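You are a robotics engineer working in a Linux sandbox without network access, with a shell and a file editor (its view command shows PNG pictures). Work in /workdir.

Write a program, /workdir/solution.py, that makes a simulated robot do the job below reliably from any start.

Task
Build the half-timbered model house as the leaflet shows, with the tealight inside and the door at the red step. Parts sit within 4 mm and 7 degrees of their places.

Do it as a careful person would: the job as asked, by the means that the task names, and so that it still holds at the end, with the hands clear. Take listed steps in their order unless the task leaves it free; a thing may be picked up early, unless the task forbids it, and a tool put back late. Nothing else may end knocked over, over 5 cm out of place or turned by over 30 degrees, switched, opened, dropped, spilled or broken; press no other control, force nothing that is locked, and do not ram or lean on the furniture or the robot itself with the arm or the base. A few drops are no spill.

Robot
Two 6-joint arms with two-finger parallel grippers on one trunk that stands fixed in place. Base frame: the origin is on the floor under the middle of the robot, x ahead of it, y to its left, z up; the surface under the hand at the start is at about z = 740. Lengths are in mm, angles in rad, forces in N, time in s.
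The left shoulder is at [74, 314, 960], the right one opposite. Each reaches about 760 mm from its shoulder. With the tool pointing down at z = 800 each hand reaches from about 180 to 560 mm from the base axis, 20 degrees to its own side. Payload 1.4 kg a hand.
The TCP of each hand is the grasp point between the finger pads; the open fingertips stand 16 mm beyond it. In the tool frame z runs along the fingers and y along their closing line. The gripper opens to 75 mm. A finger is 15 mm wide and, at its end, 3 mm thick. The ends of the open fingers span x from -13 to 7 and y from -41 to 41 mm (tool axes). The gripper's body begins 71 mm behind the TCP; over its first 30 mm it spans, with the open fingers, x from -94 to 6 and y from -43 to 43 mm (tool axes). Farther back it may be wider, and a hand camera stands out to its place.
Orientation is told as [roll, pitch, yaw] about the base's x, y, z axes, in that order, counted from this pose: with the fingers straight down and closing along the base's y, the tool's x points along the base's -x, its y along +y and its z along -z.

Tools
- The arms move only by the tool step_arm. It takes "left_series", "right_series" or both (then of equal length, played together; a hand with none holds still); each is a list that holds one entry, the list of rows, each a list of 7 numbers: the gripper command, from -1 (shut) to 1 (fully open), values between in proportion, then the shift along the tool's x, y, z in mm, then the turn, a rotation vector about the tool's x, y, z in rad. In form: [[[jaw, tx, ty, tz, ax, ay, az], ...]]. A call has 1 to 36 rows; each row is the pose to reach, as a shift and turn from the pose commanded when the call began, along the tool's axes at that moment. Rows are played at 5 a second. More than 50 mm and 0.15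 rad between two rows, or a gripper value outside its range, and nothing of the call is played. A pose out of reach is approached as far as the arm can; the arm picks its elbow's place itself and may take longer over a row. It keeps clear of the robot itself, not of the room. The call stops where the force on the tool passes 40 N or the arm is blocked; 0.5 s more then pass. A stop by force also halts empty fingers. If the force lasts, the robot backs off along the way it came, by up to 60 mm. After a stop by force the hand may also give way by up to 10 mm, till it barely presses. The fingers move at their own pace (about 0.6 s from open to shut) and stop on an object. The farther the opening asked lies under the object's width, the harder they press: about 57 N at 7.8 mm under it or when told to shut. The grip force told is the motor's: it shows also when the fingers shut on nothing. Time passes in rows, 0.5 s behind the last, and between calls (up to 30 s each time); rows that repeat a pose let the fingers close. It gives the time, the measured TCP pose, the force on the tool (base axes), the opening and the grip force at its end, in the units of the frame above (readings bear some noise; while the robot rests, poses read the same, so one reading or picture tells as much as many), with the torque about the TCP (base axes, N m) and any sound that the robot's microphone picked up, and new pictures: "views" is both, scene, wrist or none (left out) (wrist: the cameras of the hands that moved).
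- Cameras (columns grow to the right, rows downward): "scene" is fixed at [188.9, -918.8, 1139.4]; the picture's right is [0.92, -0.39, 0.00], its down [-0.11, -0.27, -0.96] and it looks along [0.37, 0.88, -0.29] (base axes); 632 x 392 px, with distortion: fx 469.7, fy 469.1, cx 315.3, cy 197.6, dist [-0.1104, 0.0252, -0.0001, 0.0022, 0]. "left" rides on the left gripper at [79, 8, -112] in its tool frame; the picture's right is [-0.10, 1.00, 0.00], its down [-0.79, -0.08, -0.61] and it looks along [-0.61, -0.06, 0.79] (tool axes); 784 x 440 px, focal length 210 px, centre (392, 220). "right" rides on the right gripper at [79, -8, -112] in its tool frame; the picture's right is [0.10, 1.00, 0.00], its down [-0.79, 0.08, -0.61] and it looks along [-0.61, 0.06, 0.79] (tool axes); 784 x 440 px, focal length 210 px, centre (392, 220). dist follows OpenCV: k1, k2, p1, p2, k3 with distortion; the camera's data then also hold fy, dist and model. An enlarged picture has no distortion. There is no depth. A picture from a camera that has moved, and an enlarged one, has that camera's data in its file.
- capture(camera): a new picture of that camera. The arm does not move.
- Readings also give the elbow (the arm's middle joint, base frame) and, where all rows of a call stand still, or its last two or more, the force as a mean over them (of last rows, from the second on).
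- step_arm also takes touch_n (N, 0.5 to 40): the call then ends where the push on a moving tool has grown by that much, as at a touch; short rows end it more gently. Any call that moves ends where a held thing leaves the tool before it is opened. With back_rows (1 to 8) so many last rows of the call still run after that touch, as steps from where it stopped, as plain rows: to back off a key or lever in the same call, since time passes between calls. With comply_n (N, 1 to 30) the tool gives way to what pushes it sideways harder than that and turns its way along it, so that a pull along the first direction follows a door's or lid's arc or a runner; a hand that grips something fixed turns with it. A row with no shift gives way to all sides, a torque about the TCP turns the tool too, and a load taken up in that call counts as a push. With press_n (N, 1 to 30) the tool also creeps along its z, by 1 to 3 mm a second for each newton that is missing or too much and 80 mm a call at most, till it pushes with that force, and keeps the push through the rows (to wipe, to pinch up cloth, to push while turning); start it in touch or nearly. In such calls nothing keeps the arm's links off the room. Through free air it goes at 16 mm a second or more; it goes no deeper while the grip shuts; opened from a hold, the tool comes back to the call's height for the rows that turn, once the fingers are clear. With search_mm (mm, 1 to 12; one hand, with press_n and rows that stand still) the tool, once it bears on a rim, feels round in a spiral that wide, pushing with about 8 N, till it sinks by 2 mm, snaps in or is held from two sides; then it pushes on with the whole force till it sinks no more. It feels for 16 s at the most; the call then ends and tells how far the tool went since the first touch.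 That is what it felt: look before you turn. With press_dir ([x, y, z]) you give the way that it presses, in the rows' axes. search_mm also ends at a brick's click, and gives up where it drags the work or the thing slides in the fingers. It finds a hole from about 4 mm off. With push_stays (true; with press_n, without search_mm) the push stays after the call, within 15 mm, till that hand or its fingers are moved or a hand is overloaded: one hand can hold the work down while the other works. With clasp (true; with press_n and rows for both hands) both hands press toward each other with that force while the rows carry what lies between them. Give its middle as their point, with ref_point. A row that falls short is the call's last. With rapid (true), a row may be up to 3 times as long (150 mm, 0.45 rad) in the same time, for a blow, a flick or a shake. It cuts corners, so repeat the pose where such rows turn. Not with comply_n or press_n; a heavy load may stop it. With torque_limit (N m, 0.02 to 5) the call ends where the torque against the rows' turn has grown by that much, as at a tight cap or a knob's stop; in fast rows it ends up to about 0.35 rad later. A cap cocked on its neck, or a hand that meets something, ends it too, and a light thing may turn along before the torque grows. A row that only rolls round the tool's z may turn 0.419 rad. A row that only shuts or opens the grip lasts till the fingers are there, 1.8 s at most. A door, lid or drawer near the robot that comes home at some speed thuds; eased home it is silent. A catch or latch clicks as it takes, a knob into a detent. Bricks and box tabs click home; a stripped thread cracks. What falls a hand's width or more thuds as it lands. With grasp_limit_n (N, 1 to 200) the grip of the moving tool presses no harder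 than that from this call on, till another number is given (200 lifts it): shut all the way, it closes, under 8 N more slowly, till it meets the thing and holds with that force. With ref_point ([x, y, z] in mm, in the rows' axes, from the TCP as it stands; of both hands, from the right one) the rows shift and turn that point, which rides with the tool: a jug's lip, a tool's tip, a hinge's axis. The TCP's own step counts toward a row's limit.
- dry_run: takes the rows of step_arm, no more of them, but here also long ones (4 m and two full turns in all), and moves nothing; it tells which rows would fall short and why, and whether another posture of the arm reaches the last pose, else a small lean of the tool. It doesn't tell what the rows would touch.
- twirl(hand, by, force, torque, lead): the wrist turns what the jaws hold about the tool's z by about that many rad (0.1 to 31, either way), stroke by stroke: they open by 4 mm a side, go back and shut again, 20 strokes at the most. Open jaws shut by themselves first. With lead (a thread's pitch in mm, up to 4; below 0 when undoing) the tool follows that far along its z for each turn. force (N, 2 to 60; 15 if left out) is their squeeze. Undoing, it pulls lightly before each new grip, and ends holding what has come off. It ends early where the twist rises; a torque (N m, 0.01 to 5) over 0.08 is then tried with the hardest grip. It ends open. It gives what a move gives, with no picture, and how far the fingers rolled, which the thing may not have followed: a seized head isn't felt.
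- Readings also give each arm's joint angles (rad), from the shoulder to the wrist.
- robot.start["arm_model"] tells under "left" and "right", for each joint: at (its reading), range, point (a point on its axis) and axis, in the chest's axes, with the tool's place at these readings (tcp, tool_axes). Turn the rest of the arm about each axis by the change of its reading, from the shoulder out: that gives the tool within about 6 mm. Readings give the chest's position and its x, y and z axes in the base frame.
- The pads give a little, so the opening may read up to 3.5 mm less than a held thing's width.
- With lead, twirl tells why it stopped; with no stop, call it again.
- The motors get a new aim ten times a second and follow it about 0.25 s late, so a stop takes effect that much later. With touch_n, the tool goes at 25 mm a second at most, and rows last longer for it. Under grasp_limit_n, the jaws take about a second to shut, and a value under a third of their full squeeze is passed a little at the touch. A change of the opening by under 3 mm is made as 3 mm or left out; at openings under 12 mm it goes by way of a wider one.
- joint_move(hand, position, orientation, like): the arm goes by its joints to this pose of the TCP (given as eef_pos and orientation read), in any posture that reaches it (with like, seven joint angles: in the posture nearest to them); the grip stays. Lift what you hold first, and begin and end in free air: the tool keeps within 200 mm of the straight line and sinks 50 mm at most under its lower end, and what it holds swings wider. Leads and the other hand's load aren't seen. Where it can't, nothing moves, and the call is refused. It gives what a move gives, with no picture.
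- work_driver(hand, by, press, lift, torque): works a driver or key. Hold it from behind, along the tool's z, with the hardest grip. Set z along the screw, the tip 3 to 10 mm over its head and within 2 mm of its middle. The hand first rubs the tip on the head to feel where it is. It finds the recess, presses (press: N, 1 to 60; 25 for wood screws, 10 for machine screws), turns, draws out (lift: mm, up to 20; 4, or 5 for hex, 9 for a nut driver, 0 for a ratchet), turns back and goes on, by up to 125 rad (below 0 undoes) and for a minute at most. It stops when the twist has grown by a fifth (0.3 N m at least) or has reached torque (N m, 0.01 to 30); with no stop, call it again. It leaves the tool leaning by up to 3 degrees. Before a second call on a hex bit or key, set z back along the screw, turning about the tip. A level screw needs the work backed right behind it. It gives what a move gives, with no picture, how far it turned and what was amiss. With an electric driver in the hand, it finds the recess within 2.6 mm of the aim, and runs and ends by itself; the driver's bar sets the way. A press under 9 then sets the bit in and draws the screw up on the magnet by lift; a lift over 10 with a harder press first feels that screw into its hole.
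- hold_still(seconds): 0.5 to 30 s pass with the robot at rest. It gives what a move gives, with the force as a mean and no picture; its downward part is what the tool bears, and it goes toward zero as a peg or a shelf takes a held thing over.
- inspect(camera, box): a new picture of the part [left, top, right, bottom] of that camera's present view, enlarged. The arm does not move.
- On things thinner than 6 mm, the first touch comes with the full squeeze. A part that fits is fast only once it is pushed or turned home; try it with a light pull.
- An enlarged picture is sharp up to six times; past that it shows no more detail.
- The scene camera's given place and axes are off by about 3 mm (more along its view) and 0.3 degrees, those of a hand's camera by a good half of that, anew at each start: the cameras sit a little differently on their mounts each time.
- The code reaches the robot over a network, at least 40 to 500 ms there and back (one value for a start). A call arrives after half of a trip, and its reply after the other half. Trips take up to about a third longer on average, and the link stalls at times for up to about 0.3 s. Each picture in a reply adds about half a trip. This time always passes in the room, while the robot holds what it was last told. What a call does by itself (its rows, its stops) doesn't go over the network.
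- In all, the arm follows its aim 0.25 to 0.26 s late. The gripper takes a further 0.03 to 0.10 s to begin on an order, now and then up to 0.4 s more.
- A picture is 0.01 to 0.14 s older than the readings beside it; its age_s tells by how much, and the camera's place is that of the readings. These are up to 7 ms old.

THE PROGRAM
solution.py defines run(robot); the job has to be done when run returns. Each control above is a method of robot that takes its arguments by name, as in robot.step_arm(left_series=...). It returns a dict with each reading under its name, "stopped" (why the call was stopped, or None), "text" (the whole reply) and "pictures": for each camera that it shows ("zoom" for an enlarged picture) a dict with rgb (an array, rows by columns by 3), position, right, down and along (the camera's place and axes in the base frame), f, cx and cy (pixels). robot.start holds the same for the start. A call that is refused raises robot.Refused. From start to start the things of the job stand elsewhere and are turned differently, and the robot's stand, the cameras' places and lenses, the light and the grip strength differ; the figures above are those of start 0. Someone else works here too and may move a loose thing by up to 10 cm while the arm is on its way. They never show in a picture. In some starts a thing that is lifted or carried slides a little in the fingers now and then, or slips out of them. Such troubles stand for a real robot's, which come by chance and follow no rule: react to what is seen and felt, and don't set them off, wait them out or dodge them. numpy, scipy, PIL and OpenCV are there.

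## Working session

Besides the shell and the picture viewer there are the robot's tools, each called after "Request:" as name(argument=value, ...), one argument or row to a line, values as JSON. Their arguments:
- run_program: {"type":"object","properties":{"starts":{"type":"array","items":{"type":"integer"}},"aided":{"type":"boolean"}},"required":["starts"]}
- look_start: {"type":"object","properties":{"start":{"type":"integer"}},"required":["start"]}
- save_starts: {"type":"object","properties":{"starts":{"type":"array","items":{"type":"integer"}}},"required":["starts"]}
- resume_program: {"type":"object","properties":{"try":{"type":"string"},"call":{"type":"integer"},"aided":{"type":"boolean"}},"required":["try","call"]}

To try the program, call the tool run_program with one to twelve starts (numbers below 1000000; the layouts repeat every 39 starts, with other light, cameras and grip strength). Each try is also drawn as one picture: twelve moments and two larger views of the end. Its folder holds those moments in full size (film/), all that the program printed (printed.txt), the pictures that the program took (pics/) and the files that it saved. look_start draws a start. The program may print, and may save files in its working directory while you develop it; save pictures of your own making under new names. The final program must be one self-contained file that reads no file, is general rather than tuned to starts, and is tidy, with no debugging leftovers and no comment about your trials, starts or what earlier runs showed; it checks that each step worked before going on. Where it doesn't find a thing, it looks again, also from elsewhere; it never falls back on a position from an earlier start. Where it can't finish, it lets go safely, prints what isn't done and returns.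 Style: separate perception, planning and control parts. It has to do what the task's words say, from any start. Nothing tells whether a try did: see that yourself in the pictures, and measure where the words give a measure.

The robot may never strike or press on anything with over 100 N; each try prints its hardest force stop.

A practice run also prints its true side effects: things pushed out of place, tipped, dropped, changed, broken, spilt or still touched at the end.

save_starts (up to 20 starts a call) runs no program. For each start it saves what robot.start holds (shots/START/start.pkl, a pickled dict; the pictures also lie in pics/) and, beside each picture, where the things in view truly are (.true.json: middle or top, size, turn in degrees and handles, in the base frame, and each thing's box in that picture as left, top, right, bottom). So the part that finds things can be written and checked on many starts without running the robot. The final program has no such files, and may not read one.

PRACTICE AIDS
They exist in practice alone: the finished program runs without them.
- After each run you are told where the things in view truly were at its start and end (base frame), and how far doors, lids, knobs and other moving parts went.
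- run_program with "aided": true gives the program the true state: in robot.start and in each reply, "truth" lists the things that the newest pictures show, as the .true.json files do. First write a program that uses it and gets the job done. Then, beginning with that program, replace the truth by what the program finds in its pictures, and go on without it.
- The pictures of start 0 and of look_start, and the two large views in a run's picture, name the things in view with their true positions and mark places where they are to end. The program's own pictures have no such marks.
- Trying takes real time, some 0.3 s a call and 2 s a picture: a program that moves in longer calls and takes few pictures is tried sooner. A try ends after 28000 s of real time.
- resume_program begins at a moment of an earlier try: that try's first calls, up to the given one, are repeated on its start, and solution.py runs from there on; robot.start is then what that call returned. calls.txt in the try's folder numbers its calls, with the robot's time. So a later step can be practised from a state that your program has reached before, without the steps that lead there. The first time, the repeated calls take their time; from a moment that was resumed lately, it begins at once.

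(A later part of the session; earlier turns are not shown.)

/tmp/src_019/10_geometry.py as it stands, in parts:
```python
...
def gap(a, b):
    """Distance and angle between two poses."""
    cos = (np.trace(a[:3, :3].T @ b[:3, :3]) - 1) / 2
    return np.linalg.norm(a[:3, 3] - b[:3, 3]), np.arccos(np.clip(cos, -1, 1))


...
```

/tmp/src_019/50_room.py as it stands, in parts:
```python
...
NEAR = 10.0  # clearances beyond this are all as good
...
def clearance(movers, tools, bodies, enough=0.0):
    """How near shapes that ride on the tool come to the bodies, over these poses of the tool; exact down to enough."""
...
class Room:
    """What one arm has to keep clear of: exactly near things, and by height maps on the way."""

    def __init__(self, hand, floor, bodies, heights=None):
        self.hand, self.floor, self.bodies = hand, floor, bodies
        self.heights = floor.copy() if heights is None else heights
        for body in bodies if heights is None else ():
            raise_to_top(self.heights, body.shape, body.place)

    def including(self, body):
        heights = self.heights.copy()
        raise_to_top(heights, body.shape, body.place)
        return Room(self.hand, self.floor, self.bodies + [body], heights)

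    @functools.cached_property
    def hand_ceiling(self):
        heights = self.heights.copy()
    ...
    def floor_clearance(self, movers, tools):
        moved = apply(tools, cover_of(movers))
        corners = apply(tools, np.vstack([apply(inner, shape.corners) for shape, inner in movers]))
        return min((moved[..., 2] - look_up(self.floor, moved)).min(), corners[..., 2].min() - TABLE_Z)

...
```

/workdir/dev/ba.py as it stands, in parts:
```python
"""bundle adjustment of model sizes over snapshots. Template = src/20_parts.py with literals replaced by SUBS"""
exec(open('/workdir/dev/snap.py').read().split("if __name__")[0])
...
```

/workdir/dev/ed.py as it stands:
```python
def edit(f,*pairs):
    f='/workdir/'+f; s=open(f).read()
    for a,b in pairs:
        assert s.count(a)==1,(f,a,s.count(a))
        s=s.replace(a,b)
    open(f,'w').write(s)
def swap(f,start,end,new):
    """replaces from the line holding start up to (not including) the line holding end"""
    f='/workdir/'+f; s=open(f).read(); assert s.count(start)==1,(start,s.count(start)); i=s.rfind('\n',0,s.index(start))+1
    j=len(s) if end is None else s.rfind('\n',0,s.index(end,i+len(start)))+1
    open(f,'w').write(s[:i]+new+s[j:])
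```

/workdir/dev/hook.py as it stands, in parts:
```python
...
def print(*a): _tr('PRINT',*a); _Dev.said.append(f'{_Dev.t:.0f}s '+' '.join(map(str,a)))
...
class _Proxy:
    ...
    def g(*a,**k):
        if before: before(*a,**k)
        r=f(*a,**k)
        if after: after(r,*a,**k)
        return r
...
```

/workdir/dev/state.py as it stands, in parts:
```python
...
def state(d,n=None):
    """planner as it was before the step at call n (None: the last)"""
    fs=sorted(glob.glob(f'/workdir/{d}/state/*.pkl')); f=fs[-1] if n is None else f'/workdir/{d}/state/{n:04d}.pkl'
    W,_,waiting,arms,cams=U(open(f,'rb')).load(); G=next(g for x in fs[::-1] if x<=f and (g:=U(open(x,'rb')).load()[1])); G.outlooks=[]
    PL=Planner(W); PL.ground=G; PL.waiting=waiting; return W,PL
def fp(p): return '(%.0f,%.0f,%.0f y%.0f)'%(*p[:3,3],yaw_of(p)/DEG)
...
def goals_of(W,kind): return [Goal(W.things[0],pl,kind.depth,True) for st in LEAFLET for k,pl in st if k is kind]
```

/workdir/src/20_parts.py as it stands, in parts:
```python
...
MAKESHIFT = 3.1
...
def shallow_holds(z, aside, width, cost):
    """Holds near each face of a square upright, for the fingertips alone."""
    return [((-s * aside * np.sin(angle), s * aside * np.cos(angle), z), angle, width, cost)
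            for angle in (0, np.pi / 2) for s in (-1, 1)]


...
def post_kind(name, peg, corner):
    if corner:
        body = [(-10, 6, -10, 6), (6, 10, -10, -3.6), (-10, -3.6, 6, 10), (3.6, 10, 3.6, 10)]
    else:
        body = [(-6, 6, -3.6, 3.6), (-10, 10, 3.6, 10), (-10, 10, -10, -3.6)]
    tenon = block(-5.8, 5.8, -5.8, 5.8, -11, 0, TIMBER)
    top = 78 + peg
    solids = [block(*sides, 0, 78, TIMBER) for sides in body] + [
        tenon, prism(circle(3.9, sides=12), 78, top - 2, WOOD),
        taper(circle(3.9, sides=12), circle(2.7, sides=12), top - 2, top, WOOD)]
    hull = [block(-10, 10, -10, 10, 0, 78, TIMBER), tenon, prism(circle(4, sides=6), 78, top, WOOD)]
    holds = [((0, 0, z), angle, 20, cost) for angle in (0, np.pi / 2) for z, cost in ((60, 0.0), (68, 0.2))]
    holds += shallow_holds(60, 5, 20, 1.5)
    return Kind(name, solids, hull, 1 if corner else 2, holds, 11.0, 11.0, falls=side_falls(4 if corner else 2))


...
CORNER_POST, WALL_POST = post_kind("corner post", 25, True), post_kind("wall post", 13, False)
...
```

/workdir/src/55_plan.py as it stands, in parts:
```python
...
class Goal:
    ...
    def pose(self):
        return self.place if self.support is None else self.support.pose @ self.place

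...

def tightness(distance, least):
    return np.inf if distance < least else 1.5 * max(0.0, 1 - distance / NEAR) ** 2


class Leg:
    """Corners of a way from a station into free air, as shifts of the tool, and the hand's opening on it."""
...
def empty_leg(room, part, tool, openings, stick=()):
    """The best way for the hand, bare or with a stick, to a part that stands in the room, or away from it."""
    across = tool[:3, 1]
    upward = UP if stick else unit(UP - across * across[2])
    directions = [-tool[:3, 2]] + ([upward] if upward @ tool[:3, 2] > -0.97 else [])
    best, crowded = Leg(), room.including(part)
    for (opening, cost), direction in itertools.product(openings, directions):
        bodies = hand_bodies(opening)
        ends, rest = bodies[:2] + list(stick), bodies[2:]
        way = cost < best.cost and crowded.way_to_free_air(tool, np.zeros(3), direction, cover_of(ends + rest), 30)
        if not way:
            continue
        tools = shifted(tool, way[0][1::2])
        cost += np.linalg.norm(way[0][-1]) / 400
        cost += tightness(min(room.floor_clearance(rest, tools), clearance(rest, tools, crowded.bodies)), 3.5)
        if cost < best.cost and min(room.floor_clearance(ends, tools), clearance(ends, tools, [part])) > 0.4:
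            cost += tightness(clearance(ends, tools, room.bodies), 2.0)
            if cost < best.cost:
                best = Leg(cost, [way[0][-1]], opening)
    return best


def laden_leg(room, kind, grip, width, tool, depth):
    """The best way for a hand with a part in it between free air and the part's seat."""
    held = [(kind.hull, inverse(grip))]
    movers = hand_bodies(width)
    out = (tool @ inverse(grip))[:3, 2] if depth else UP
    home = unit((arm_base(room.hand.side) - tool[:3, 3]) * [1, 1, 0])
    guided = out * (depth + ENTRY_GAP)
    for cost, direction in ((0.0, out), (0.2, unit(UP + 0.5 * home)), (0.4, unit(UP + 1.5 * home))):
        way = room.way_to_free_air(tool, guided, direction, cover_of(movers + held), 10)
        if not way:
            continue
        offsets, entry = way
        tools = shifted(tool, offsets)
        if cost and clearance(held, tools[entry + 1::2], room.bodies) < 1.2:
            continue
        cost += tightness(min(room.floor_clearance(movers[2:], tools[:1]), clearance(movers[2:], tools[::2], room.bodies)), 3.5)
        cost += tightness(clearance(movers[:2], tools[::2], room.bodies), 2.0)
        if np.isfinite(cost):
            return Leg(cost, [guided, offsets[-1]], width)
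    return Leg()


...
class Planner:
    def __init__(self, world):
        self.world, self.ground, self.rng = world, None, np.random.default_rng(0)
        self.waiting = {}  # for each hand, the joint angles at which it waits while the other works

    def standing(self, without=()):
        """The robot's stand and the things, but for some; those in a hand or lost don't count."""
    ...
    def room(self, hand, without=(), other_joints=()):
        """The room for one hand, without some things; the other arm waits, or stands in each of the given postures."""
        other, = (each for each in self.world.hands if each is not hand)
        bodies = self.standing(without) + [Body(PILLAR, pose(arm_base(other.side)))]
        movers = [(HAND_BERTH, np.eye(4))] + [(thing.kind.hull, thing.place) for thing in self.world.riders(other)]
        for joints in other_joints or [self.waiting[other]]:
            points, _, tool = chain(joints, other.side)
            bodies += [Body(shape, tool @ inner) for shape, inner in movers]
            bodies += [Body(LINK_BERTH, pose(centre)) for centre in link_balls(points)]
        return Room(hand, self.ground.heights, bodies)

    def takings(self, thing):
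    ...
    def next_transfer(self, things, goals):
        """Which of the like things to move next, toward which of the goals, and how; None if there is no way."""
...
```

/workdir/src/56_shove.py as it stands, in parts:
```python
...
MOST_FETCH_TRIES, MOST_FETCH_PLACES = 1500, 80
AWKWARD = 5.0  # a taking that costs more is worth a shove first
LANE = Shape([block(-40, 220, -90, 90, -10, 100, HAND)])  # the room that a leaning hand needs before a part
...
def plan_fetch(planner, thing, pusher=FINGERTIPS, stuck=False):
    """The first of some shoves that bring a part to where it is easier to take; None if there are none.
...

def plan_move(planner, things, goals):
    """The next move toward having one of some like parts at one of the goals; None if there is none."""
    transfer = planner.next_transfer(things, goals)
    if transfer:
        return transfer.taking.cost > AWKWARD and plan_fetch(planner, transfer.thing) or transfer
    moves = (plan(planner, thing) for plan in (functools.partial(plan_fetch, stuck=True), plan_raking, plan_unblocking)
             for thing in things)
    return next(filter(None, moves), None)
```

```bash
cd /workdir && cat > /tmp/e1.py <<'E'
exec(open('dev/ed.py').read())
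edit('src/50_room.py',
('''    """What one arm has to keep clear of: exactly near things, and by height maps on the way."""

    def __init__(self, hand, floor, bodies, heights=None):
        self.hand, self.floor, self.bodies = hand, floor, bodies
''','''    """What one arm has to keep clear of: exactly near things, and by height maps on the way.

    In a tight spot, the usual clearances near things are cut by an allowance.
    """

    def __init__(self, hand, floor, bodies, heights=None, allowance=0.0):
        self.hand, self.floor, self.bodies, self.allowance = hand, floor, bodies, allowance
'''),
('''self.bodies + [body], heights)
''','''self.bodies + [body], heights, self.allowance)

    def tightness(self, distance, least):
        return np.inf if distance < least - self.allowance else 1.5 * max(0.0, 1 - distance / NEAR) ** 2
'''))
edit('src/55_plan.py',
('''def tightness(distance, least):
    return np.inf if distance < least else 1.5 * max(0.0, 1 - distance / NEAR) ** 2


''',''),
('''        cost += tightness(min(room.floor_clearance(rest, tools), clearance(rest, tools, crowded.bodies)), 3.5)
        if cost < best.cost and min(room.floor_clearance(ends, tools), clearance(ends, tools, [part])) > 0.4:
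            cost += tightness(clearance(ends, tools, room.bodies), 2.0)
''','''        cost += room.tightness(min(room.floor_clearance(rest, tools), clearance(rest, tools, crowded.bodies)), 3.5)
        if cost < best.cost and min(room.floor_clearance(ends, tools) + room.allowance, clearance(ends, tools, [part])) > 0.4:
            cost += room.tightness(clearance(ends, tools, room.bodies), 2.0)
'''),
('''        cost += tightness(min(room.floor_clearance(movers[2:], tools[:1]), clearance(movers[2:], tools[::2], room.bodies)), 3.5)
        cost += tightness(clearance(movers[:2], tools[::2], room.bodies), 2.0)
''','''        cost += room.tightness(min(room.floor_clearance(movers[2:], tools[:1]), clearance(movers[2:], tools[::2], room.bodies)), 3.5)
        cost += room.tightness(clearance(movers[:2], tools[::2], room.bodies), 2.0)
'''),
('''        self.waiting = {}  # for each hand, the joint angles at which it waits while the other works
''','''        self.waiting = {}  # for each hand, the joint angles at which it waits while the other works
        self.allowance = 0.0
'''),
('''        return Room(hand, self.ground.heights, bodies)
''','''        return Room(hand, self.ground.heights, bodies, allowance=self.allowance)
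'''))
swap('src/56_shove.py','def plan_move(',None,'''def plan_move(planner, things, goals):
    """The next move toward having one of some like parts at one of the goals; None if there is none."""
    for planner.allowance in (0.0, TIGHT_ALLOWANCE):
        if transfer := planner.next_transfer(things, goals):
            return transfer.taking.cost > AWKWARD and plan_fetch(planner, transfer.thing) or transfer
        moves = (plan(planner, thing) for plan in (functools.partial(plan_fetch, stuck=True), plan_raking, plan_unblocking)
                 for thing in things)
        if move := next(filter(None, moves), None):
            return move
    return None
''')
edit('src/56_shove.py',('''AWKWARD = 5.0''','''TIGHT_ALLOWANCE = 2.5
AWKWARD = 5.0'''))
edit('src/20_parts.py',('''    holds += shallow_holds(60, 5, 20, 1.5)
''','''    holds += shallow_holds(60, 5, 20, 1.5) + [((0, 0, z), angle, 20, MAKESHIFT) for angle in (0, np.pi / 2) for z in (14, 36)]
'''))
E
cat dev/ed.py; python /tmp/e1.py; tail -n 14 src/56_shove.py
```

```text
def edit(f,*pairs):
    f='/workdir/'+f; s=open(f).read()
    for a,b in pairs:
        assert s.count(a)==1,(f,a,s.count(a))
        s=s.replace(a,b)
    open(f,'w').write(s)
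def swap(f,start,end,new):
    """replaces from the line holding start up to (not including) the line holding end"""
    f='/workdir/'+f; s=open(f).read(); assert s.count(start)==1,(start,s.count(start)); i=s.rfind('\n',0,s.index(start))+1
    j=len(s) if end is None else s.rfind('\n',0,s.index(end,i+len(start)))+1
    open(f,'w').write(s[:i]+new+s[j:])
            return move
    return None


def plan_move(planner, things, goals):
    """The next move toward having one of some like parts at one of the goals; None if there is none."""
    for planner.allowance in (0.0, TIGHT_ALLOWANCE):
        if transfer := planner.next_transfer(things, goals):
            return transfer.taking.cost > AWKWARD and plan_fetch(planner, transfer.thing) or transfer
        moves = (plan(planner, thing) for plan in (functools.partial(plan_fetch, stuck=True), plan_raking, plan_unblocking)
                 for thing in things)
        if move := next(filter(None, moves), None):
            return move
    return None
```

```bash
cd /workdir && cat > /tmp/e1.py <<'E'
exec(open('dev/ed.py').read())
edit('src/56_shove.py',('''    for planner.allowance in (0.0, TIGHT_ALLOWANCE):
''','''    for allowance in (0.0, TIGHT_ALLOWANCE):
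        planner.allowance = allowance
'''))
E
python /tmp/e1.py; cat > /tmp/t41.py <<'E'
exec(open('/workdir/dev/state.py').read())
W,PL=state('mock/8')
t=[t for t in W.things if t.kind is CORNER_POST and not t.built][0]
gs=[g for g in goals_of(W,CORNER_POST) if not any(x.built and gap(x.seat.place,g.place)[0]<1 for x in W.things)]
t0=time.time(); m=plan_move(PL,[t],gs); print(m and (type(m).__name__,m.thing.kind.name,m.cost,fp(m.setting.goal.pose),m.setting.goal.final,m.setting.goal.pose[2,2]),time.time()-t0)
E
python /tmp/t41.py; timeout 300 python dev/plan.py 4 - | tail -n 1; ./build.sh dev/hook.py && cp -r src /tmp/src_021
```

```text
('Transfer', 'corner post', np.float64(4.023328819683613), '(535,-129,750 y-65)', False, np.float64(6.123233995736766e-17)) 10.883515119552612
4: (456,-27,-85)->(320,72,-94) rrl 23s | rake(0,34s)r teL3 coL0 coL0 coL0 coL0 waL0 waL0 plL1 plL1 brL1 brL1 wiL1 doL1 tiR0 gaR1 gaR8~45 riL4 roR1 roL2 chR1 68s
```

Request:
run_program(
  starts=[121,143,148,149,127,137,125,150,141,154,155,135],
)

```text
start 121: the program ran to its end; ended at 1264 s after 696 calls; force stops 0; side effects: none; picture: runs/021_start121/film.png
truly, at the start (base frame, mm): house plinth middle [459.0, -28.0, 754.0], turned -86.0 degrees; electric tealight middle [637.0, 145.0, 756.0], turned -167.0 degrees; corner post middle [305.0, 341.0, 803.0], turned -9.0 degrees; corner post middle [356.0, 333.0, 803.0], turned -99.0 degrees; corner post middle [407.0, 326.0, 803.0], turned -9.0 degrees; corner post middle [297.0, 290.0, 803.0], turned -99.0 degrees; wall post middle [348.0, 282.0, 797.0], turned -9.0 degrees; wall post middle [399.0, 274.0, 797.0], turned -99.0 degrees; door panel middle [475.0, 254.0, 783.0], turned -89.0 degrees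; window panel middle [476.0, 146.0, 783.0], turned -89.0 degrees; plaster panel middle [521.0, 254.0, 783.0], turned -89.0 degrees; plaster panel middle [522.0, 146.0, 783.0], turned -89.0 degrees; brick panel middle [567.0, 255.0, 783.0], turned -89.0 degrees; brick panel middle [568.0, 147.0, 783.0], turned -89.0 degrees; timber frame middle [483.0, -271.0, 747.0], turned -72.0 degrees; house gable middle [314.0, -503.0, 777.0], turned -26.0 degrees
truly, at the end (base frame, mm): house plinth middle [339.0, 48.0, 754.0], turned -87.0 degrees; corner post middle [299.0, -30.0, 810.0], turned 3.0 degrees; corner post middle [380.0, 125.0, 810.0], turned -175.0 degrees; corner post middle [389.0, -25.0, 810.0], turned 93.0 degrees; corner post middle [290.0, 120.0, 810.0], turned -86.0 degrees; wall post middle [295.0, 45.0, 804.0], turned 93.0 degrees; wall post middle [385.0, 50.0, 804.0], turned -86.0 degrees; window panel middle [297.0, 8.0, 803.0], turned -87.0 degrees; brick panel middle [335.0, 122.0, 803.0], turned 3.0 degrees; brick panel middle [344.0, -28.0, 803.0], turned 3.0 degrees; timber frame middle [340.0, 48.0, 849.0], turned -87.0 degrees; house gable middle [334.0, 123.0, 894.0], turned 94.0 degrees; house gable middle [344.0, -27.0, 894.0], turned 93.0 degrees; ridge beam middle [339.0, 48.0, 936.0], turned -86.0 degrees; roof half middle [290.0, 45.0, 910.0], turned -86.0 degrees; roof half middle [389.0, 51.0, 910.0], turned 94.0 degrees
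built 20 t 1264 pics 242 cpu 313 695s left arm can't reach that far. | 902s timber frame isn't where it was. | 1168s roof half isn't where it was. | 1264s The house is built.

start 143: the program ran to its end; ended at 1509 s after 800 calls; force stops 0; side effects: none; picture: runs/021_start143/film.png
truly, at the start (base frame, mm): house plinth middle [509.0, -26.0, 754.0], turned -92.0 degrees; electric tealight middle [675.0, 188.0, 756.0], turned -21.0 degrees; corner post middle [367.0, 390.0, 803.0], turned 2.0 degrees; corner post middle [419.0, 392.0, 803.0], turned -88.0 degrees; corner post middle [471.0, 393.0, 803.0], turned 2.0 degrees; corner post middle [369.0, 338.0, 803.0], turned -88.0 degrees; wall post middle [421.0, 340.0, 797.0], turned 2.0 degrees; wall post middle [473.0, 341.0, 797.0], turned -88.0 degrees; door panel middle [489.0, 254.0, 783.0], turned -90.0 degrees; window panel middle [489.0, 146.0, 783.0], turned -90.0 degrees; plaster panel middle [535.0, 254.0, 783.0], turned -90.0 degrees; plaster panel middle [535.0, 146.0, 783.0], turned -90.0 degrees; brick panel middle [581.0, 254.0, 783.0], turned -90.0 degrees; brick panel middle [581.0, 146.0, 783.0], turned -90.0 degrees; timber frame middle [401.0, -208.0, 747.0], turned -178.0 degrees; house gable middle [543.0, -348.0, 777.0], turned -174.0 degrees
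truly, at the end (base frame, mm): house plinth middle [325.0, 36.0, 754.0], turned -166.0 degrees; corner post middle [241.0, 62.0, 810.0], turned -76.0 degrees; corner post middle [408.0, 10.0, 810.0], turned 104.0 degrees; corner post middle [263.0, -26.0, 810.0], turned 14.0 degrees; corner post middle [387.0, 98.0, 810.0], turned -166.0 degrees; wall post middle [336.0, -8.0, 804.0], turned 13.0 degrees; wall post middle [314.0, 80.0, 804.0], turned 14.0 degrees; door panel middle [350.0, 88.0, 803.0], turned 14.0 degrees; window panel middle [277.0, 71.0, 803.0], turned 14.0 degrees; plaster panel middle [299.0, -17.0, 803.0], turned 14.0 degrees; plaster panel middle [372.0, 1.0, 803.0], turned 13.0 degrees; brick panel middle [252.0, 18.0, 803.0], turned -76.0 degrees; brick panel middle [398.0, 54.0, 803.0], turned -76.0 degrees; timber frame middle [325.0, 35.0, 849.0], turned -166.0 degrees; house gable middle [252.0, 18.0, 894.0], turned 14.0 degrees; house gable middle [398.0, 55.0, 894.0], turned 14.0 degrees
built 20 t 1509 pics 254 cpu 301 41s right arm stopped: stopped in row 5 (right hand): the held thing left the tool; the commanded pose is now the measured one. | 1509s The house is built.

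start 148: the program ran to its end; ended at 1404 s after 692 calls; force stops 0; side effects: none; picture: runs/021_start148/film.png
truly, at the start (base frame, mm): house plinth middle [459.0, -16.0, 754.0], turned 0.0 degrees; electric tealight middle [730.0, 42.0, 756.0], turned -119.0 degrees; corner post middle [383.0, 408.0, 803.0], turned 3.0 degrees; corner post middle [435.0, 411.0, 803.0], turned -87.0 degrees; corner post middle [487.0, 414.0, 803.0], turned 3.0 degrees; corner post middle [386.0, 356.0, 803.0], turned -87.0 degrees; wall post middle [438.0, 359.0, 797.0], turned 3.0 degrees; wall post middle [490.0, 362.0, 797.0], turned -87.0 degrees; door panel middle [421.0, 265.0, 783.0], turned -93.0 degrees; window panel middle [416.0, 157.0, 783.0], turned -93.0 degrees; plaster panel middle [467.0, 262.0, 783.0], turned -93.0 degrees; plaster panel middle [461.0, 155.0, 783.0], turned -93.0 degrees; brick panel middle [513.0, 260.0, 783.0], turned -93.0 degrees; brick panel middle [507.0, 152.0, 783.0], turned -93.0 degrees; timber frame middle [473.0, -204.0, 747.0], turned -151.0 degrees; house gable middle [402.0, -404.0, 777.0], turned -46.0 degrees
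truly, at the end (base frame, mm): house plinth middle [399.0, 0.0, 754.0], turned -10.0 degrees; corner post middle [317.0, -31.0, 810.0], turned -10.0 degrees; corner post middle [481.0, 31.0, 810.0], turned 170.0 degrees; corner post middle [465.0, -58.0, 810.0], turned 80.0 degrees; corner post middle [333.0, 58.0, 810.0], turned -100.0 degrees; wall post middle [407.0, 45.0, 804.0], turned 169.0 degrees; wall post middle [391.0, -44.0, 804.0], turned 170.0 degrees; door panel middle [355.0, -38.0, 803.0], turned -10.0 degrees; window panel middle [429.0, -51.0, 803.0], turned -11.0 degrees; plaster panel middle [370.0, 51.0, 803.0], turned -10.0 degrees; plaster panel middle [443.0, 37.0, 803.0], turned -10.0 degrees; brick panel middle [325.0, 13.0, 803.0], turned -100.0 degrees; brick panel middle [473.0, -14.0, 803.0], turned -100.0 degrees; timber frame middle [399.0, 0.0, 849.0], turned -10.0 degrees; house gable middle [474.0, -13.0, 894.0], turned -10.0 degrees; house gable middle [325.0, 14.0, 894.0], turned -10.0 degrees
built 20 t 1404 pics 223 cpu 248 1404s The house is built.

start 149: the program ran to its end; ended at 2442 s after 1340 calls; force stops 0; side effects: none; picture: runs/021_start149/film.png
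truly, at the start (base frame, mm): house plinth middle [574.0, -99.0, 754.0], turned -88.0 degrees; electric tealight middle [761.0, -45.0, 756.0], turned 86.0 degrees; corner post middle [437.0, 398.0, 803.0], turned -5.0 degrees; corner post middle [489.0, 394.0, 803.0], turned -95.0 degrees; corner post middle [540.0, 389.0, 803.0], turned -5.0 degrees; corner post middle [432.0, 346.0, 803.0], turned -95.0 degrees; wall post middle [484.0, 342.0, 797.0], turned -5.0 degrees; wall post middle [536.0, 338.0, 797.0], turned -95.0 degrees; door panel middle [457.0, 197.0, 783.0], turned -84.0 degrees; window panel middle [469.0, 89.0, 783.0], turned -84.0 degrees; plaster panel middle [503.0, 202.0, 783.0], turned -84.0 degrees; plaster panel middle [515.0, 94.0, 783.0], turned -84.0 degrees; brick panel middle [549.0, 207.0, 783.0], turned -84.0 degrees; brick panel middle [560.0, 99.0, 783.0], turned -84.0 degrees; timber frame middle [380.0, -74.0, 747.0], turned -84.0 degrees; house gable middle [720.0, -488.0, 777.0], turned 13.0 degrees
truly, at the end (base frame, mm): house plinth middle [327.0, 49.0, 754.0], turned -88.0 degrees; electric tealight middle [327.0, 49.0, 780.0], turned 170.0 degrees; corner post middle [285.0, -28.0, 810.0], turned 2.0 degrees; corner post middle [375.0, -24.0, 810.0], turned 92.0 degrees; corner post middle [280.0, 122.0, 810.0], turned -88.0 degrees; wall post middle [282.0, 47.0, 804.0], turned -88.0 degrees; wall post middle [373.0, 51.0, 804.0], turned -88.0 degrees; door panel middle [281.0, 85.0, 803.0], turned -88.0 degrees; window panel middle [284.0, 10.0, 803.0], turned -88.0 degrees; plaster panel middle [374.0, 14.0, 803.0], turned -88.0 degrees; brick panel middle [324.0, 123.0, 803.0], turned 2.0 degrees; brick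 panel middle [331.0, -27.0, 803.0], turned 2.0 degrees; timber frame middle [327.0, 48.0, 849.0], turned -88.0 degrees; house gable middle [325.0, 123.0, 894.0], turned 92.0 degrees; house gable middle [331.0, -25.0, 894.0], turned -88.0 degrees; ridge beam middle [328.0, 49.0, 936.0], turned -88.0 degrees
built 17 t 2442 pics 332 cpu 447 728s wall post has shifted in the fingers. | 1292s gable has shifted in the fingers. | 2442s Not built in: roof half, roof half, chimney.

start 127: the program ran to its end; ended at 2183 s after 1222 calls; force stops 0; side effects: none; picture: runs/021_start127/film.png
truly, at the start (base frame, mm): house plinth middle [456.0, -92.0, 754.0], turned -95.0 degrees; electric tealight middle [578.0, 175.0, 756.0], turned 9.0 degrees; corner post middle [374.0, 419.0, 803.0], turned -34.0 degrees; corner post middle [417.0, 390.0, 803.0], turned -124.0 degrees; corner post middle [460.0, 360.0, 803.0], turned -34.0 degrees; corner post middle [344.0, 376.0, 803.0], turned -124.0 degrees; wall post middle [387.0, 346.0, 797.0], turned -34.0 degrees; wall post middle [431.0, 317.0, 797.0], turned -124.0 degrees; door panel middle [350.0, 201.0, 783.0], turned -85.0 degrees; window panel middle [358.0, 93.0, 783.0], turned -85.0 degrees; plaster panel middle [395.0, 204.0, 783.0], turned -85.0 degrees; plaster panel middle [404.0, 97.0, 783.0], turned -85.0 degrees; brick panel middle [441.0, 208.0, 783.0], turned -85.0 degrees; brick panel middle [450.0, 100.0, 783.0], turned -85.0 degrees; timber frame middle [261.0, -276.0, 747.0], turned 130.0 degrees; house gable middle [481.0, -445.0, 777.0], turned -88.0 degrees
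truly, at the end (base frame, mm): house plinth middle [350.0, -80.0, 754.0], turned -25.0 degrees; corner post middle [301.0, -7.0, 810.0], turned -115.0 degrees; corner post middle [399.0, -152.0, 810.0], turned 66.0 degrees; corner post middle [263.0, -88.0, 810.0], turned -25.0 degrees; corner post middle [437.0, -71.0, 810.0], turned 155.0 degrees; wall post middle [331.0, -120.0, 804.0], turned -27.0 degrees; wall post middle [369.0, -39.0, 804.0], turned 154.0 degrees; door panel middle [297.0, -103.0, 803.0], turned -25.0 degrees; window panel middle [365.0, -137.0, 803.0], turned 154.0 degrees; plaster panel middle [335.0, -23.0, 803.0], turned -24.0 degrees; plaster panel middle [403.0, -55.0, 803.0], turned -25.0 degrees; brick panel middle [282.0, -47.0, 803.0], turned -116.0 degrees; brick panel middle [418.0, -111.0, 803.0], turned -115.0 degrees; timber frame middle [349.0, -80.0, 849.0], turned 155.0 degrees; house gable middle [282.0, -48.0, 894.0], turned -25.0 degrees; house gable middle [419.0, -112.0, 894.0], turned -25.0 degrees
built 18 t 2183 pics 308 cpu 367 2171s Setback: there is no way to build the roof half in. | 2171s Setback: there is no way to build the roof half in. | 2171s Setback: there is no way to build the roof half in. | 2183s Not built in: roof half, chimney.

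start 137: the program ran to its end; ended at 1461 s after 829 calls; force stops 0; side effects: none; picture: runs/021_start137/film.png
truly, at the start (base frame, mm): house plinth middle [501.0, -80.0, 754.0], turned -92.0 degrees; electric tealight middle [643.0, -66.0, 756.0], turned 4.0 degrees; corner post middle [401.0, 366.0, 803.0], turned 20.0 degrees; corner post middle [450.0, 384.0, 803.0], turned -70.0 degrees; corner post middle [499.0, 401.0, 803.0], turned 20.0 degrees; corner post middle [419.0, 317.0, 803.0], turned -70.0 degrees; wall post middle [468.0, 335.0, 797.0], turned 20.0 degrees; wall post middle [517.0, 353.0, 797.0], turned -70.0 degrees; door panel middle [496.0, 199.0, 783.0], turned -82.0 degrees; window panel middle [511.0, 92.0, 783.0], turned -82.0 degrees; plaster panel middle [541.0, 205.0, 783.0], turned -82.0 degrees; plaster panel middle [557.0, 98.0, 783.0], turned -82.0 degrees; brick panel middle [587.0, 212.0, 783.0], turned -82.0 degrees; brick panel middle [602.0, 105.0, 783.0], turned -82.0 degrees; timber frame middle [360.0, -278.0, 747.0], turned -167.0 degrees; house gable middle [487.0, -429.0, 777.0], turned -100.0 degrees
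truly, at the end (base frame, mm): house plinth middle [357.0, 68.0, 754.0], turned -69.0 degrees; electric tealight middle [357.0, 68.0, 780.0], turned 18.0 degrees; corner post middle [289.0, 122.0, 810.0], turned -69.0 degrees; corner post middle [373.0, 154.0, 810.0], turned -159.0 degrees; corner post middle [426.0, 13.0, 810.0], turned 111.0 degrees; corner post middle [342.0, -19.0, 810.0], turned 21.0 degrees; wall post middle [315.0, 52.0, 804.0], turned 111.0 degrees; wall post middle [399.0, 84.0, 804.0], turned -70.0 degrees; door panel middle [302.0, 87.0, 803.0], turned -69.0 degrees; window panel middle [329.0, 16.0, 803.0], turned -69.0 degrees; plaster panel middle [412.0, 48.0, 803.0], turned -70.0 degrees; brick panel middle [331.0, 138.0, 803.0], turned 20.0 degrees; brick panel middle [384.0, -3.0, 803.0], turned 21.0 degrees; timber frame middle [358.0, 67.0, 849.0], turned -69.0 degrees; house gable middle [331.0, 139.0, 894.0], turned -69.0 degrees; house gable middle [385.0, -2.0, 894.0], turned 111.0 degrees
built 20 t 1461 pics 261 cpu 314 1461s The house is built.

start 125: the program ran to its end; ended at 1193 s after 643 calls; force stops 0; side effects: none; picture: runs/021_start125/film.png
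truly, at the start (base frame, mm): house plinth middle [379.0, -22.0, 754.0], turned 16.0 degrees; electric tealight middle [646.0, -2.0, 756.0], turned 65.0 degrees; corner post middle [421.0, 437.0, 803.0], turned -15.0 degrees; corner post middle [472.0, 424.0, 803.0], turned -105.0 degrees; corner post middle [522.0, 410.0, 803.0], turned -15.0 degrees; corner post middle [408.0, 387.0, 803.0], turned -105.0 degrees; wall post middle [458.0, 373.0, 797.0], turned -15.0 degrees; wall post middle [508.0, 360.0, 797.0], turned -105.0 degrees; door panel middle [424.0, 259.0, 783.0], turned -85.0 degrees; window panel middle [434.0, 152.0, 783.0], turned -85.0 degrees; plaster panel middle [470.0, 264.0, 783.0], turned -85.0 degrees; plaster panel middle [480.0, 156.0, 783.0], turned -85.0 degrees; brick panel middle [516.0, 268.0, 783.0], turned -85.0 degrees; brick panel middle [525.0, 160.0, 783.0], turned -85.0 degrees; timber frame middle [364.0, -269.0, 747.0], turned -158.0 degrees; house gable middle [368.0, -398.0, 777.0], turned -101.0 degrees
truly, at the end (base frame, mm): house plinth middle [338.0, -41.0, 754.0], turned 3.0 degrees; electric tealight middle [339.0, -42.0, 780.0], turned 41.0 degrees; corner post middle [266.0, -90.0, 810.0], turned 3.0 degrees; corner post middle [416.0, -81.0, 810.0], turned 94.0 degrees; corner post middle [410.0, 9.0, 810.0], turned -176.0 degrees; corner post middle [261.0, 0.0, 810.0], turned -86.0 degrees; wall post middle [336.0, 4.0, 804.0], turned 3.0 degrees; wall post middle [341.0, -86.0, 804.0], turned -177.0 degrees; door panel middle [303.0, -88.0, 803.0], turned 3.0 degrees; window panel middle [378.0, -84.0, 803.0], turned 3.0 degrees; plaster panel middle [298.0, 2.0, 803.0], turned 3.0 degrees; plaster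 panel middle [373.0, 6.0, 803.0], turned 4.0 degrees; brick panel middle [264.0, -45.0, 803.0], turned -87.0 degrees; timber frame middle [338.0, -41.0, 849.0], turned 3.0 degrees; house gable middle [414.0, -36.0, 894.0], turned 3.0 degrees; house gable middle [263.0, -45.0, 894.0], turned -177.0 degrees
built 20 t 1193 pics 218 cpu 238 548s brick panel stands 4.2 mm and 1 degrees off. | 1022s roof half isn't where it was. | 1193s The house is built.

start 150: the program ran to its end; ended at 2296 s after 1333 calls; force stops 0; side effects: none; picture: runs/021_start150/film.png
truly, at the start (base frame, mm): house plinth middle [493.0, 10.0, 754.0], turned -97.0 degrees; electric tealight middle [647.0, 20.0, 756.0], turned 61.0 degrees; corner post middle [373.0, 447.0, 803.0], turned 21.0 degrees; corner post middle [421.0, 466.0, 803.0], turned -69.0 degrees; corner post middle [470.0, 485.0, 803.0], turned 21.0 degrees; corner post middle [391.0, 399.0, 803.0], turned -69.0 degrees; wall post middle [440.0, 418.0, 797.0], turned 21.0 degrees; wall post middle [488.0, 436.0, 797.0], turned -69.0 degrees; door panel middle [415.0, 297.0, 783.0], turned -90.0 degrees; window panel middle [416.0, 189.0, 783.0], turned -90.0 degrees; plaster panel middle [461.0, 297.0, 783.0], turned -90.0 degrees; plaster panel middle [462.0, 189.0, 783.0], turned -90.0 degrees; brick panel middle [507.0, 298.0, 783.0], turned -90.0 degrees; brick panel middle [508.0, 190.0, 783.0], turned -90.0 degrees; timber frame middle [464.0, -249.0, 747.0], turned -88.0 degrees; house gable middle [446.0, -426.0, 777.0], turned -95.0 degrees
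truly, at the end (base frame, mm): house plinth middle [358.0, 14.0, 754.0], turned -6.0 degrees; corner post middle [438.0, 50.0, 810.0], turned 174.0 degrees; corner post middle [428.0, -39.0, 810.0], turned 84.0 degrees; corner post middle [289.0, 67.0, 810.0], turned -96.0 degrees; corner post middle [278.0, -22.0, 810.0], turned -7.0 degrees; wall post middle [352.0, -31.0, 804.0], turned -7.0 degrees; wall post middle [363.0, 59.0, 804.0], turned -6.0 degrees; door panel middle [315.0, -27.0, 803.0], turned -7.0 degrees; window panel middle [390.0, -35.0, 803.0], turned -7.0 degrees; plaster panel middle [326.0, 63.0, 803.0], turned -8.0 degrees; plaster panel middle [400.0, 55.0, 803.0], turned -7.0 degrees; brick panel middle [284.0, 23.0, 803.0], turned -97.0 degrees; brick panel middle [433.0, 5.0, 803.0], turned -97.0 degrees; timber frame middle [358.0, 14.0, 849.0], turned -7.0 degrees; house gable middle [432.0, 6.0, 894.0], turned -7.0 degrees; house gable middle [284.0, 23.0, 894.0], turned -7.0 degrees
built 18 t 2296 pics 339 cpu 442 428s corner post isn't where it was. | 428s corner post stands 15.4 mm and 17 degrees off. | 800s brick panel stands 12.4 mm and 4 degrees off. | 824s brick panel has shifted in the fingers. | 938s brick panel stands 3.5 mm and 1 degrees off. | 1514s left arm can't reach that far. | 2296s Not built in: roof half, chimney.

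start 141: the program ran to its end; ended at 1279 s after 699 calls; force stops 0; side effects: none; picture: runs/021_start141/film.png
truly, at the start (base frame, mm): house plinth middle [399.0, 154.0, 754.0], turned 177.0 degrees; electric tealight middle [630.0, 167.0, 756.0], turned 44.0 degrees; corner post middle [319.0, 576.0, 803.0], turned -11.0 degrees; corner post middle [370.0, 566.0, 803.0], turned -101.0 degrees; corner post middle [421.0, 556.0, 803.0], turned -11.0 degrees; corner post middle [309.0, 525.0, 803.0], turned -101.0 degrees; wall post middle [361.0, 515.0, 797.0], turned -11.0 degrees; wall post middle [412.0, 505.0, 797.0], turned -101.0 degrees; door panel middle [459.0, 409.0, 783.0], turned -91.0 degrees; window panel middle [456.0, 301.0, 783.0], turned -91.0 degrees; plaster panel middle [505.0, 408.0, 783.0], turned -91.0 degrees; plaster panel middle [502.0, 300.0, 783.0], turned -91.0 degrees; brick panel middle [551.0, 407.0, 783.0], turned -91.0 degrees; brick panel middle [548.0, 299.0, 783.0], turned -91.0 degrees; timber frame middle [342.0, -102.0, 747.0], turned -98.0 degrees; house gable middle [604.0, -379.0, 777.0], turned 14.0 degrees
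truly, at the end (base frame, mm): house plinth middle [350.0, 137.0, 754.0], turned 174.0 degrees; corner post middle [270.0, 100.0, 810.0], turned -7.0 degrees; corner post middle [430.0, 173.0, 810.0], turned 174.0 degrees; corner post middle [420.0, 84.0, 810.0], turned 84.0 degrees; corner post middle [280.0, 190.0, 810.0], turned -97.0 degrees; wall post middle [345.0, 92.0, 804.0], turned -6.0 degrees; wall post middle [355.0, 181.0, 804.0], turned 173.0 degrees; door panel middle [393.0, 177.0, 803.0], turned 174.0 degrees; window panel middle [318.0, 186.0, 803.0], turned 173.0 degrees; plaster panel middle [309.0, 96.0, 803.0], turned 174.0 degrees; plaster panel middle [383.0, 88.0, 803.0], turned 174.0 degrees; brick panel middle [425.0, 129.0, 803.0], turned 83.0 degrees; timber frame middle [350.0, 136.0, 849.0], turned 174.0 degrees; house gable middle [425.0, 129.0, 894.0], turned 174.0 degrees; house gable middle [276.0, 145.0, 894.0], turned 174.0 degrees; ridge beam middle [352.0, 138.0, 936.0], turned -6.0 degrees
built 20 t 1278 pics 246 cpu 254 232s left arm stopped: stopped in row 1 (left hand): the held thing left the tool; the commanded pose is now the measured one. | 1085s roof half isn't where it was. | 1278s The house is built.

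start 154: the program ran to its end; ended at 1369 s after 673 calls; force stops 0; side effects: none; picture: runs/021_start154/film.png
truly, at the start (base frame, mm): house plinth middle [468.0, 74.0, 754.0], turned 169.0 degrees; electric tealight middle [580.0, 255.0, 756.0], turned -107.0 degrees; corner post middle [418.0, 515.0, 803.0], turned 2.0 degrees; corner post middle [470.0, 517.0, 803.0], turned -88.0 degrees; corner post middle [522.0, 519.0, 803.0], turned 2.0 degrees; corner post middle [420.0, 463.0, 803.0], turned -88.0 degrees; wall post middle [472.0, 465.0, 797.0], turned 2.0 degrees; wall post middle [524.0, 467.0, 797.0], turned -88.0 degrees; door panel middle [378.0, 349.0, 783.0], turned -84.0 degrees; window panel middle [389.0, 242.0, 783.0], turned -84.0 degrees; plaster panel middle [424.0, 354.0, 783.0], turned -84.0 degrees; plaster panel middle [435.0, 246.0, 783.0], turned -84.0 degrees; brick panel middle [470.0, 359.0, 783.0], turned -84.0 degrees; brick panel middle [481.0, 251.0, 783.0], turned -84.0 degrees; timber frame middle [409.0, -193.0, 747.0], turned -4.0 degrees; house gable middle [535.0, -424.0, 777.0], turned -62.0 degrees
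truly, at the end (base frame, mm): house plinth middle [358.0, 76.0, 754.0], turned 173.0 degrees; corner post middle [289.0, 130.0, 810.0], turned -97.0 degrees; corner post middle [438.0, 112.0, 810.0], turned 173.0 degrees; corner post middle [278.0, 40.0, 810.0], turned -7.0 degrees; corner post middle [427.0, 22.0, 810.0], turned 83.0 degrees; wall post middle [363.0, 121.0, 804.0], turned 173.0 degrees; wall post middle [353.0, 32.0, 804.0], turned 173.0 degrees; door panel middle [401.0, 116.0, 803.0], turned 173.0 degrees; window panel middle [326.0, 125.0, 803.0], turned -7.0 degrees; plaster panel middle [316.0, 36.0, 803.0], turned 174.0 degrees; plaster panel middle [390.0, 27.0, 803.0], turned -7.0 degrees; brick panel middle [284.0, 85.0, 803.0], turned 83.0 degrees; timber frame middle [357.0, 76.0, 849.0], turned -7.0 degrees; house gable middle [432.0, 68.0, 894.0], turned -7.0 degrees; house gable middle [283.0, 85.0, 894.0], turned 173.0 degrees; ridge beam middle [358.0, 76.0, 936.0], turned 173.0 degrees
built 20 t 1369 pics 223 cpu 254 39s ridge beam stands elsewhere now. | 1115s ridge beam stands elsewhere now. | 1369s The house is built.

start 155: the program ran to its end; ended at 1391 s after 719 calls; force stops 0; side effects: none; picture: runs/021_start155/film.png
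truly, at the start (base frame, mm): house plinth middle [419.0, 106.0, 754.0], turned -108.0 degrees; electric tealight middle [599.0, 173.0, 756.0], turned 35.0 degrees; corner post middle [295.0, 594.0, 803.0], turned -6.0 degrees; corner post middle [347.0, 589.0, 803.0], turned -96.0 degrees; corner post middle [399.0, 584.0, 803.0], turned -6.0 degrees; corner post middle [290.0, 542.0, 803.0], turned -96.0 degrees; wall post middle [342.0, 537.0, 797.0], turned -6.0 degrees; wall post middle [394.0, 532.0, 797.0], turned -96.0 degrees; door panel middle [442.0, 417.0, 783.0], turned -89.0 degrees; window panel middle [445.0, 309.0, 783.0], turned -89.0 degrees; plaster panel middle [488.0, 418.0, 783.0], turned -89.0 degrees; plaster panel middle [491.0, 310.0, 783.0], turned -89.0 degrees; brick panel middle [534.0, 420.0, 783.0], turned -89.0 degrees; brick panel middle [537.0, 312.0, 783.0], turned -89.0 degrees; timber frame middle [304.0, -153.0, 747.0], turned 1.0 degrees; house gable middle [706.0, -206.0, 777.0], turned -21.0 degrees
truly, at the end (base frame, mm): house plinth middle [393.0, 100.0, 754.0], turned -160.0 degrees; corner post middle [306.0, 117.0, 810.0], turned -70.0 degrees; corner post middle [448.0, 168.0, 810.0], turned -158.0 degrees; corner post middle [338.0, 32.0, 810.0], turned 20.0 degrees; corner post middle [478.0, 83.0, 810.0], turned 110.0 degrees; wall post middle [377.0, 142.0, 804.0], turned 20.0 degrees; wall post middle [408.0, 58.0, 804.0], turned -160.0 degrees; door panel middle [412.0, 154.0, 803.0], turned -160.0 degrees; window panel middle [341.0, 130.0, 803.0], turned -160.0 degrees; plaster panel middle [443.0, 70.0, 803.0], turned -161.0 degrees; plaster panel middle [372.0, 44.0, 803.0], turned -160.0 degrees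; brick panel middle [463.0, 125.0, 803.0], turned 110.0 degrees; brick panel middle [322.0, 74.0, 803.0], turned -69.0 degrees; timber frame middle [392.0, 100.0, 849.0], turned 20.0 degrees; house gable middle [322.0, 74.0, 894.0], turned 19.0 degrees; house gable middle [464.0, 125.0, 894.0], turned -160.0 degrees
built 20 t 1391 pics 250 cpu 287 142s tealight isn't where it was. | 1014s gable has shifted in the fingers. | 1064s gable stands 6.4 mm and 4 degrees off. | 1086s gable has shifted in the fingers. | 1298s roof half has shifted in the fingers. | 1391s The house is built.

start 135: the program ran to its end; ended at 2343 s after 1210 calls; force stops 0; side effects: none; picture: runs/021_start135/film.png
truly, at the start (base frame, mm): house plinth middle [470.0, 110.0, 754.0], turned -90.0 degrees; electric tealight middle [605.0, 379.0, 756.0], turned -160.0 degrees; corner post middle [333.0, 560.0, 803.0], turned 8.0 degrees; corner post middle [384.0, 567.0, 803.0], turned -82.0 degrees; corner post middle [436.0, 574.0, 803.0], turned 8.0 degrees; corner post middle [340.0, 508.0, 803.0], turned -82.0 degrees; wall post middle [391.0, 515.0, 797.0], turned 8.0 degrees; wall post middle [443.0, 522.0, 797.0], turned -82.0 degrees; door panel middle [428.0, 407.0, 783.0], turned -84.0 degrees; window panel middle [441.0, 299.0, 783.0], turned -84.0 degrees; plaster panel middle [474.0, 412.0, 783.0], turned -84.0 degrees; plaster panel middle [486.0, 304.0, 783.0], turned -84.0 degrees; brick panel middle [520.0, 417.0, 783.0], turned -84.0 degrees; brick panel middle [532.0, 309.0, 783.0], turned -84.0 degrees; timber frame middle [318.0, -203.0, 747.0], turned 174.0 degrees; house gable middle [494.0, -371.0, 777.0], turned 120.0 degrees
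truly, at the end (base frame, mm): house plinth middle [384.0, 112.0, 754.0], turned -62.0 degrees; electric tealight middle [385.0, 111.0, 780.0], turned 172.0 degrees; corner post middle [381.0, 24.0, 810.0], turned 28.0 degrees; corner post middle [460.0, 67.0, 810.0], turned 119.0 degrees; corner post middle [309.0, 156.0, 810.0], turned -61.0 degrees; corner post middle [388.0, 199.0, 810.0], turned -151.0 degrees; wall post middle [424.0, 133.0, 804.0], turned -63.0 degrees; wall post middle [345.0, 90.0, 804.0], turned 118.0 degrees; door panel middle [328.0, 123.0, 803.0], turned 119.0 degrees; window panel middle [364.0, 57.0, 803.0], turned -61.0 degrees; plaster panel middle [442.0, 100.0, 803.0], turned 119.0 degrees; plaster panel middle [407.0, 166.0, 803.0], turned -62.0 degrees; brick panel middle [348.0, 177.0, 803.0], turned -152.0 degrees; brick panel middle [421.0, 46.0, 803.0], turned 29.0 degrees; timber frame middle [385.0, 111.0, 849.0], turned 118.0 degrees; house gable middle [422.0, 46.0, 894.0], turned 119.0 degrees
built 18 t 2343 pics 307 cpu 369 176s tealight isn't where it was. | 1109s gable isn't where it was. | 2343s Not built in: roof half, chimney.
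```

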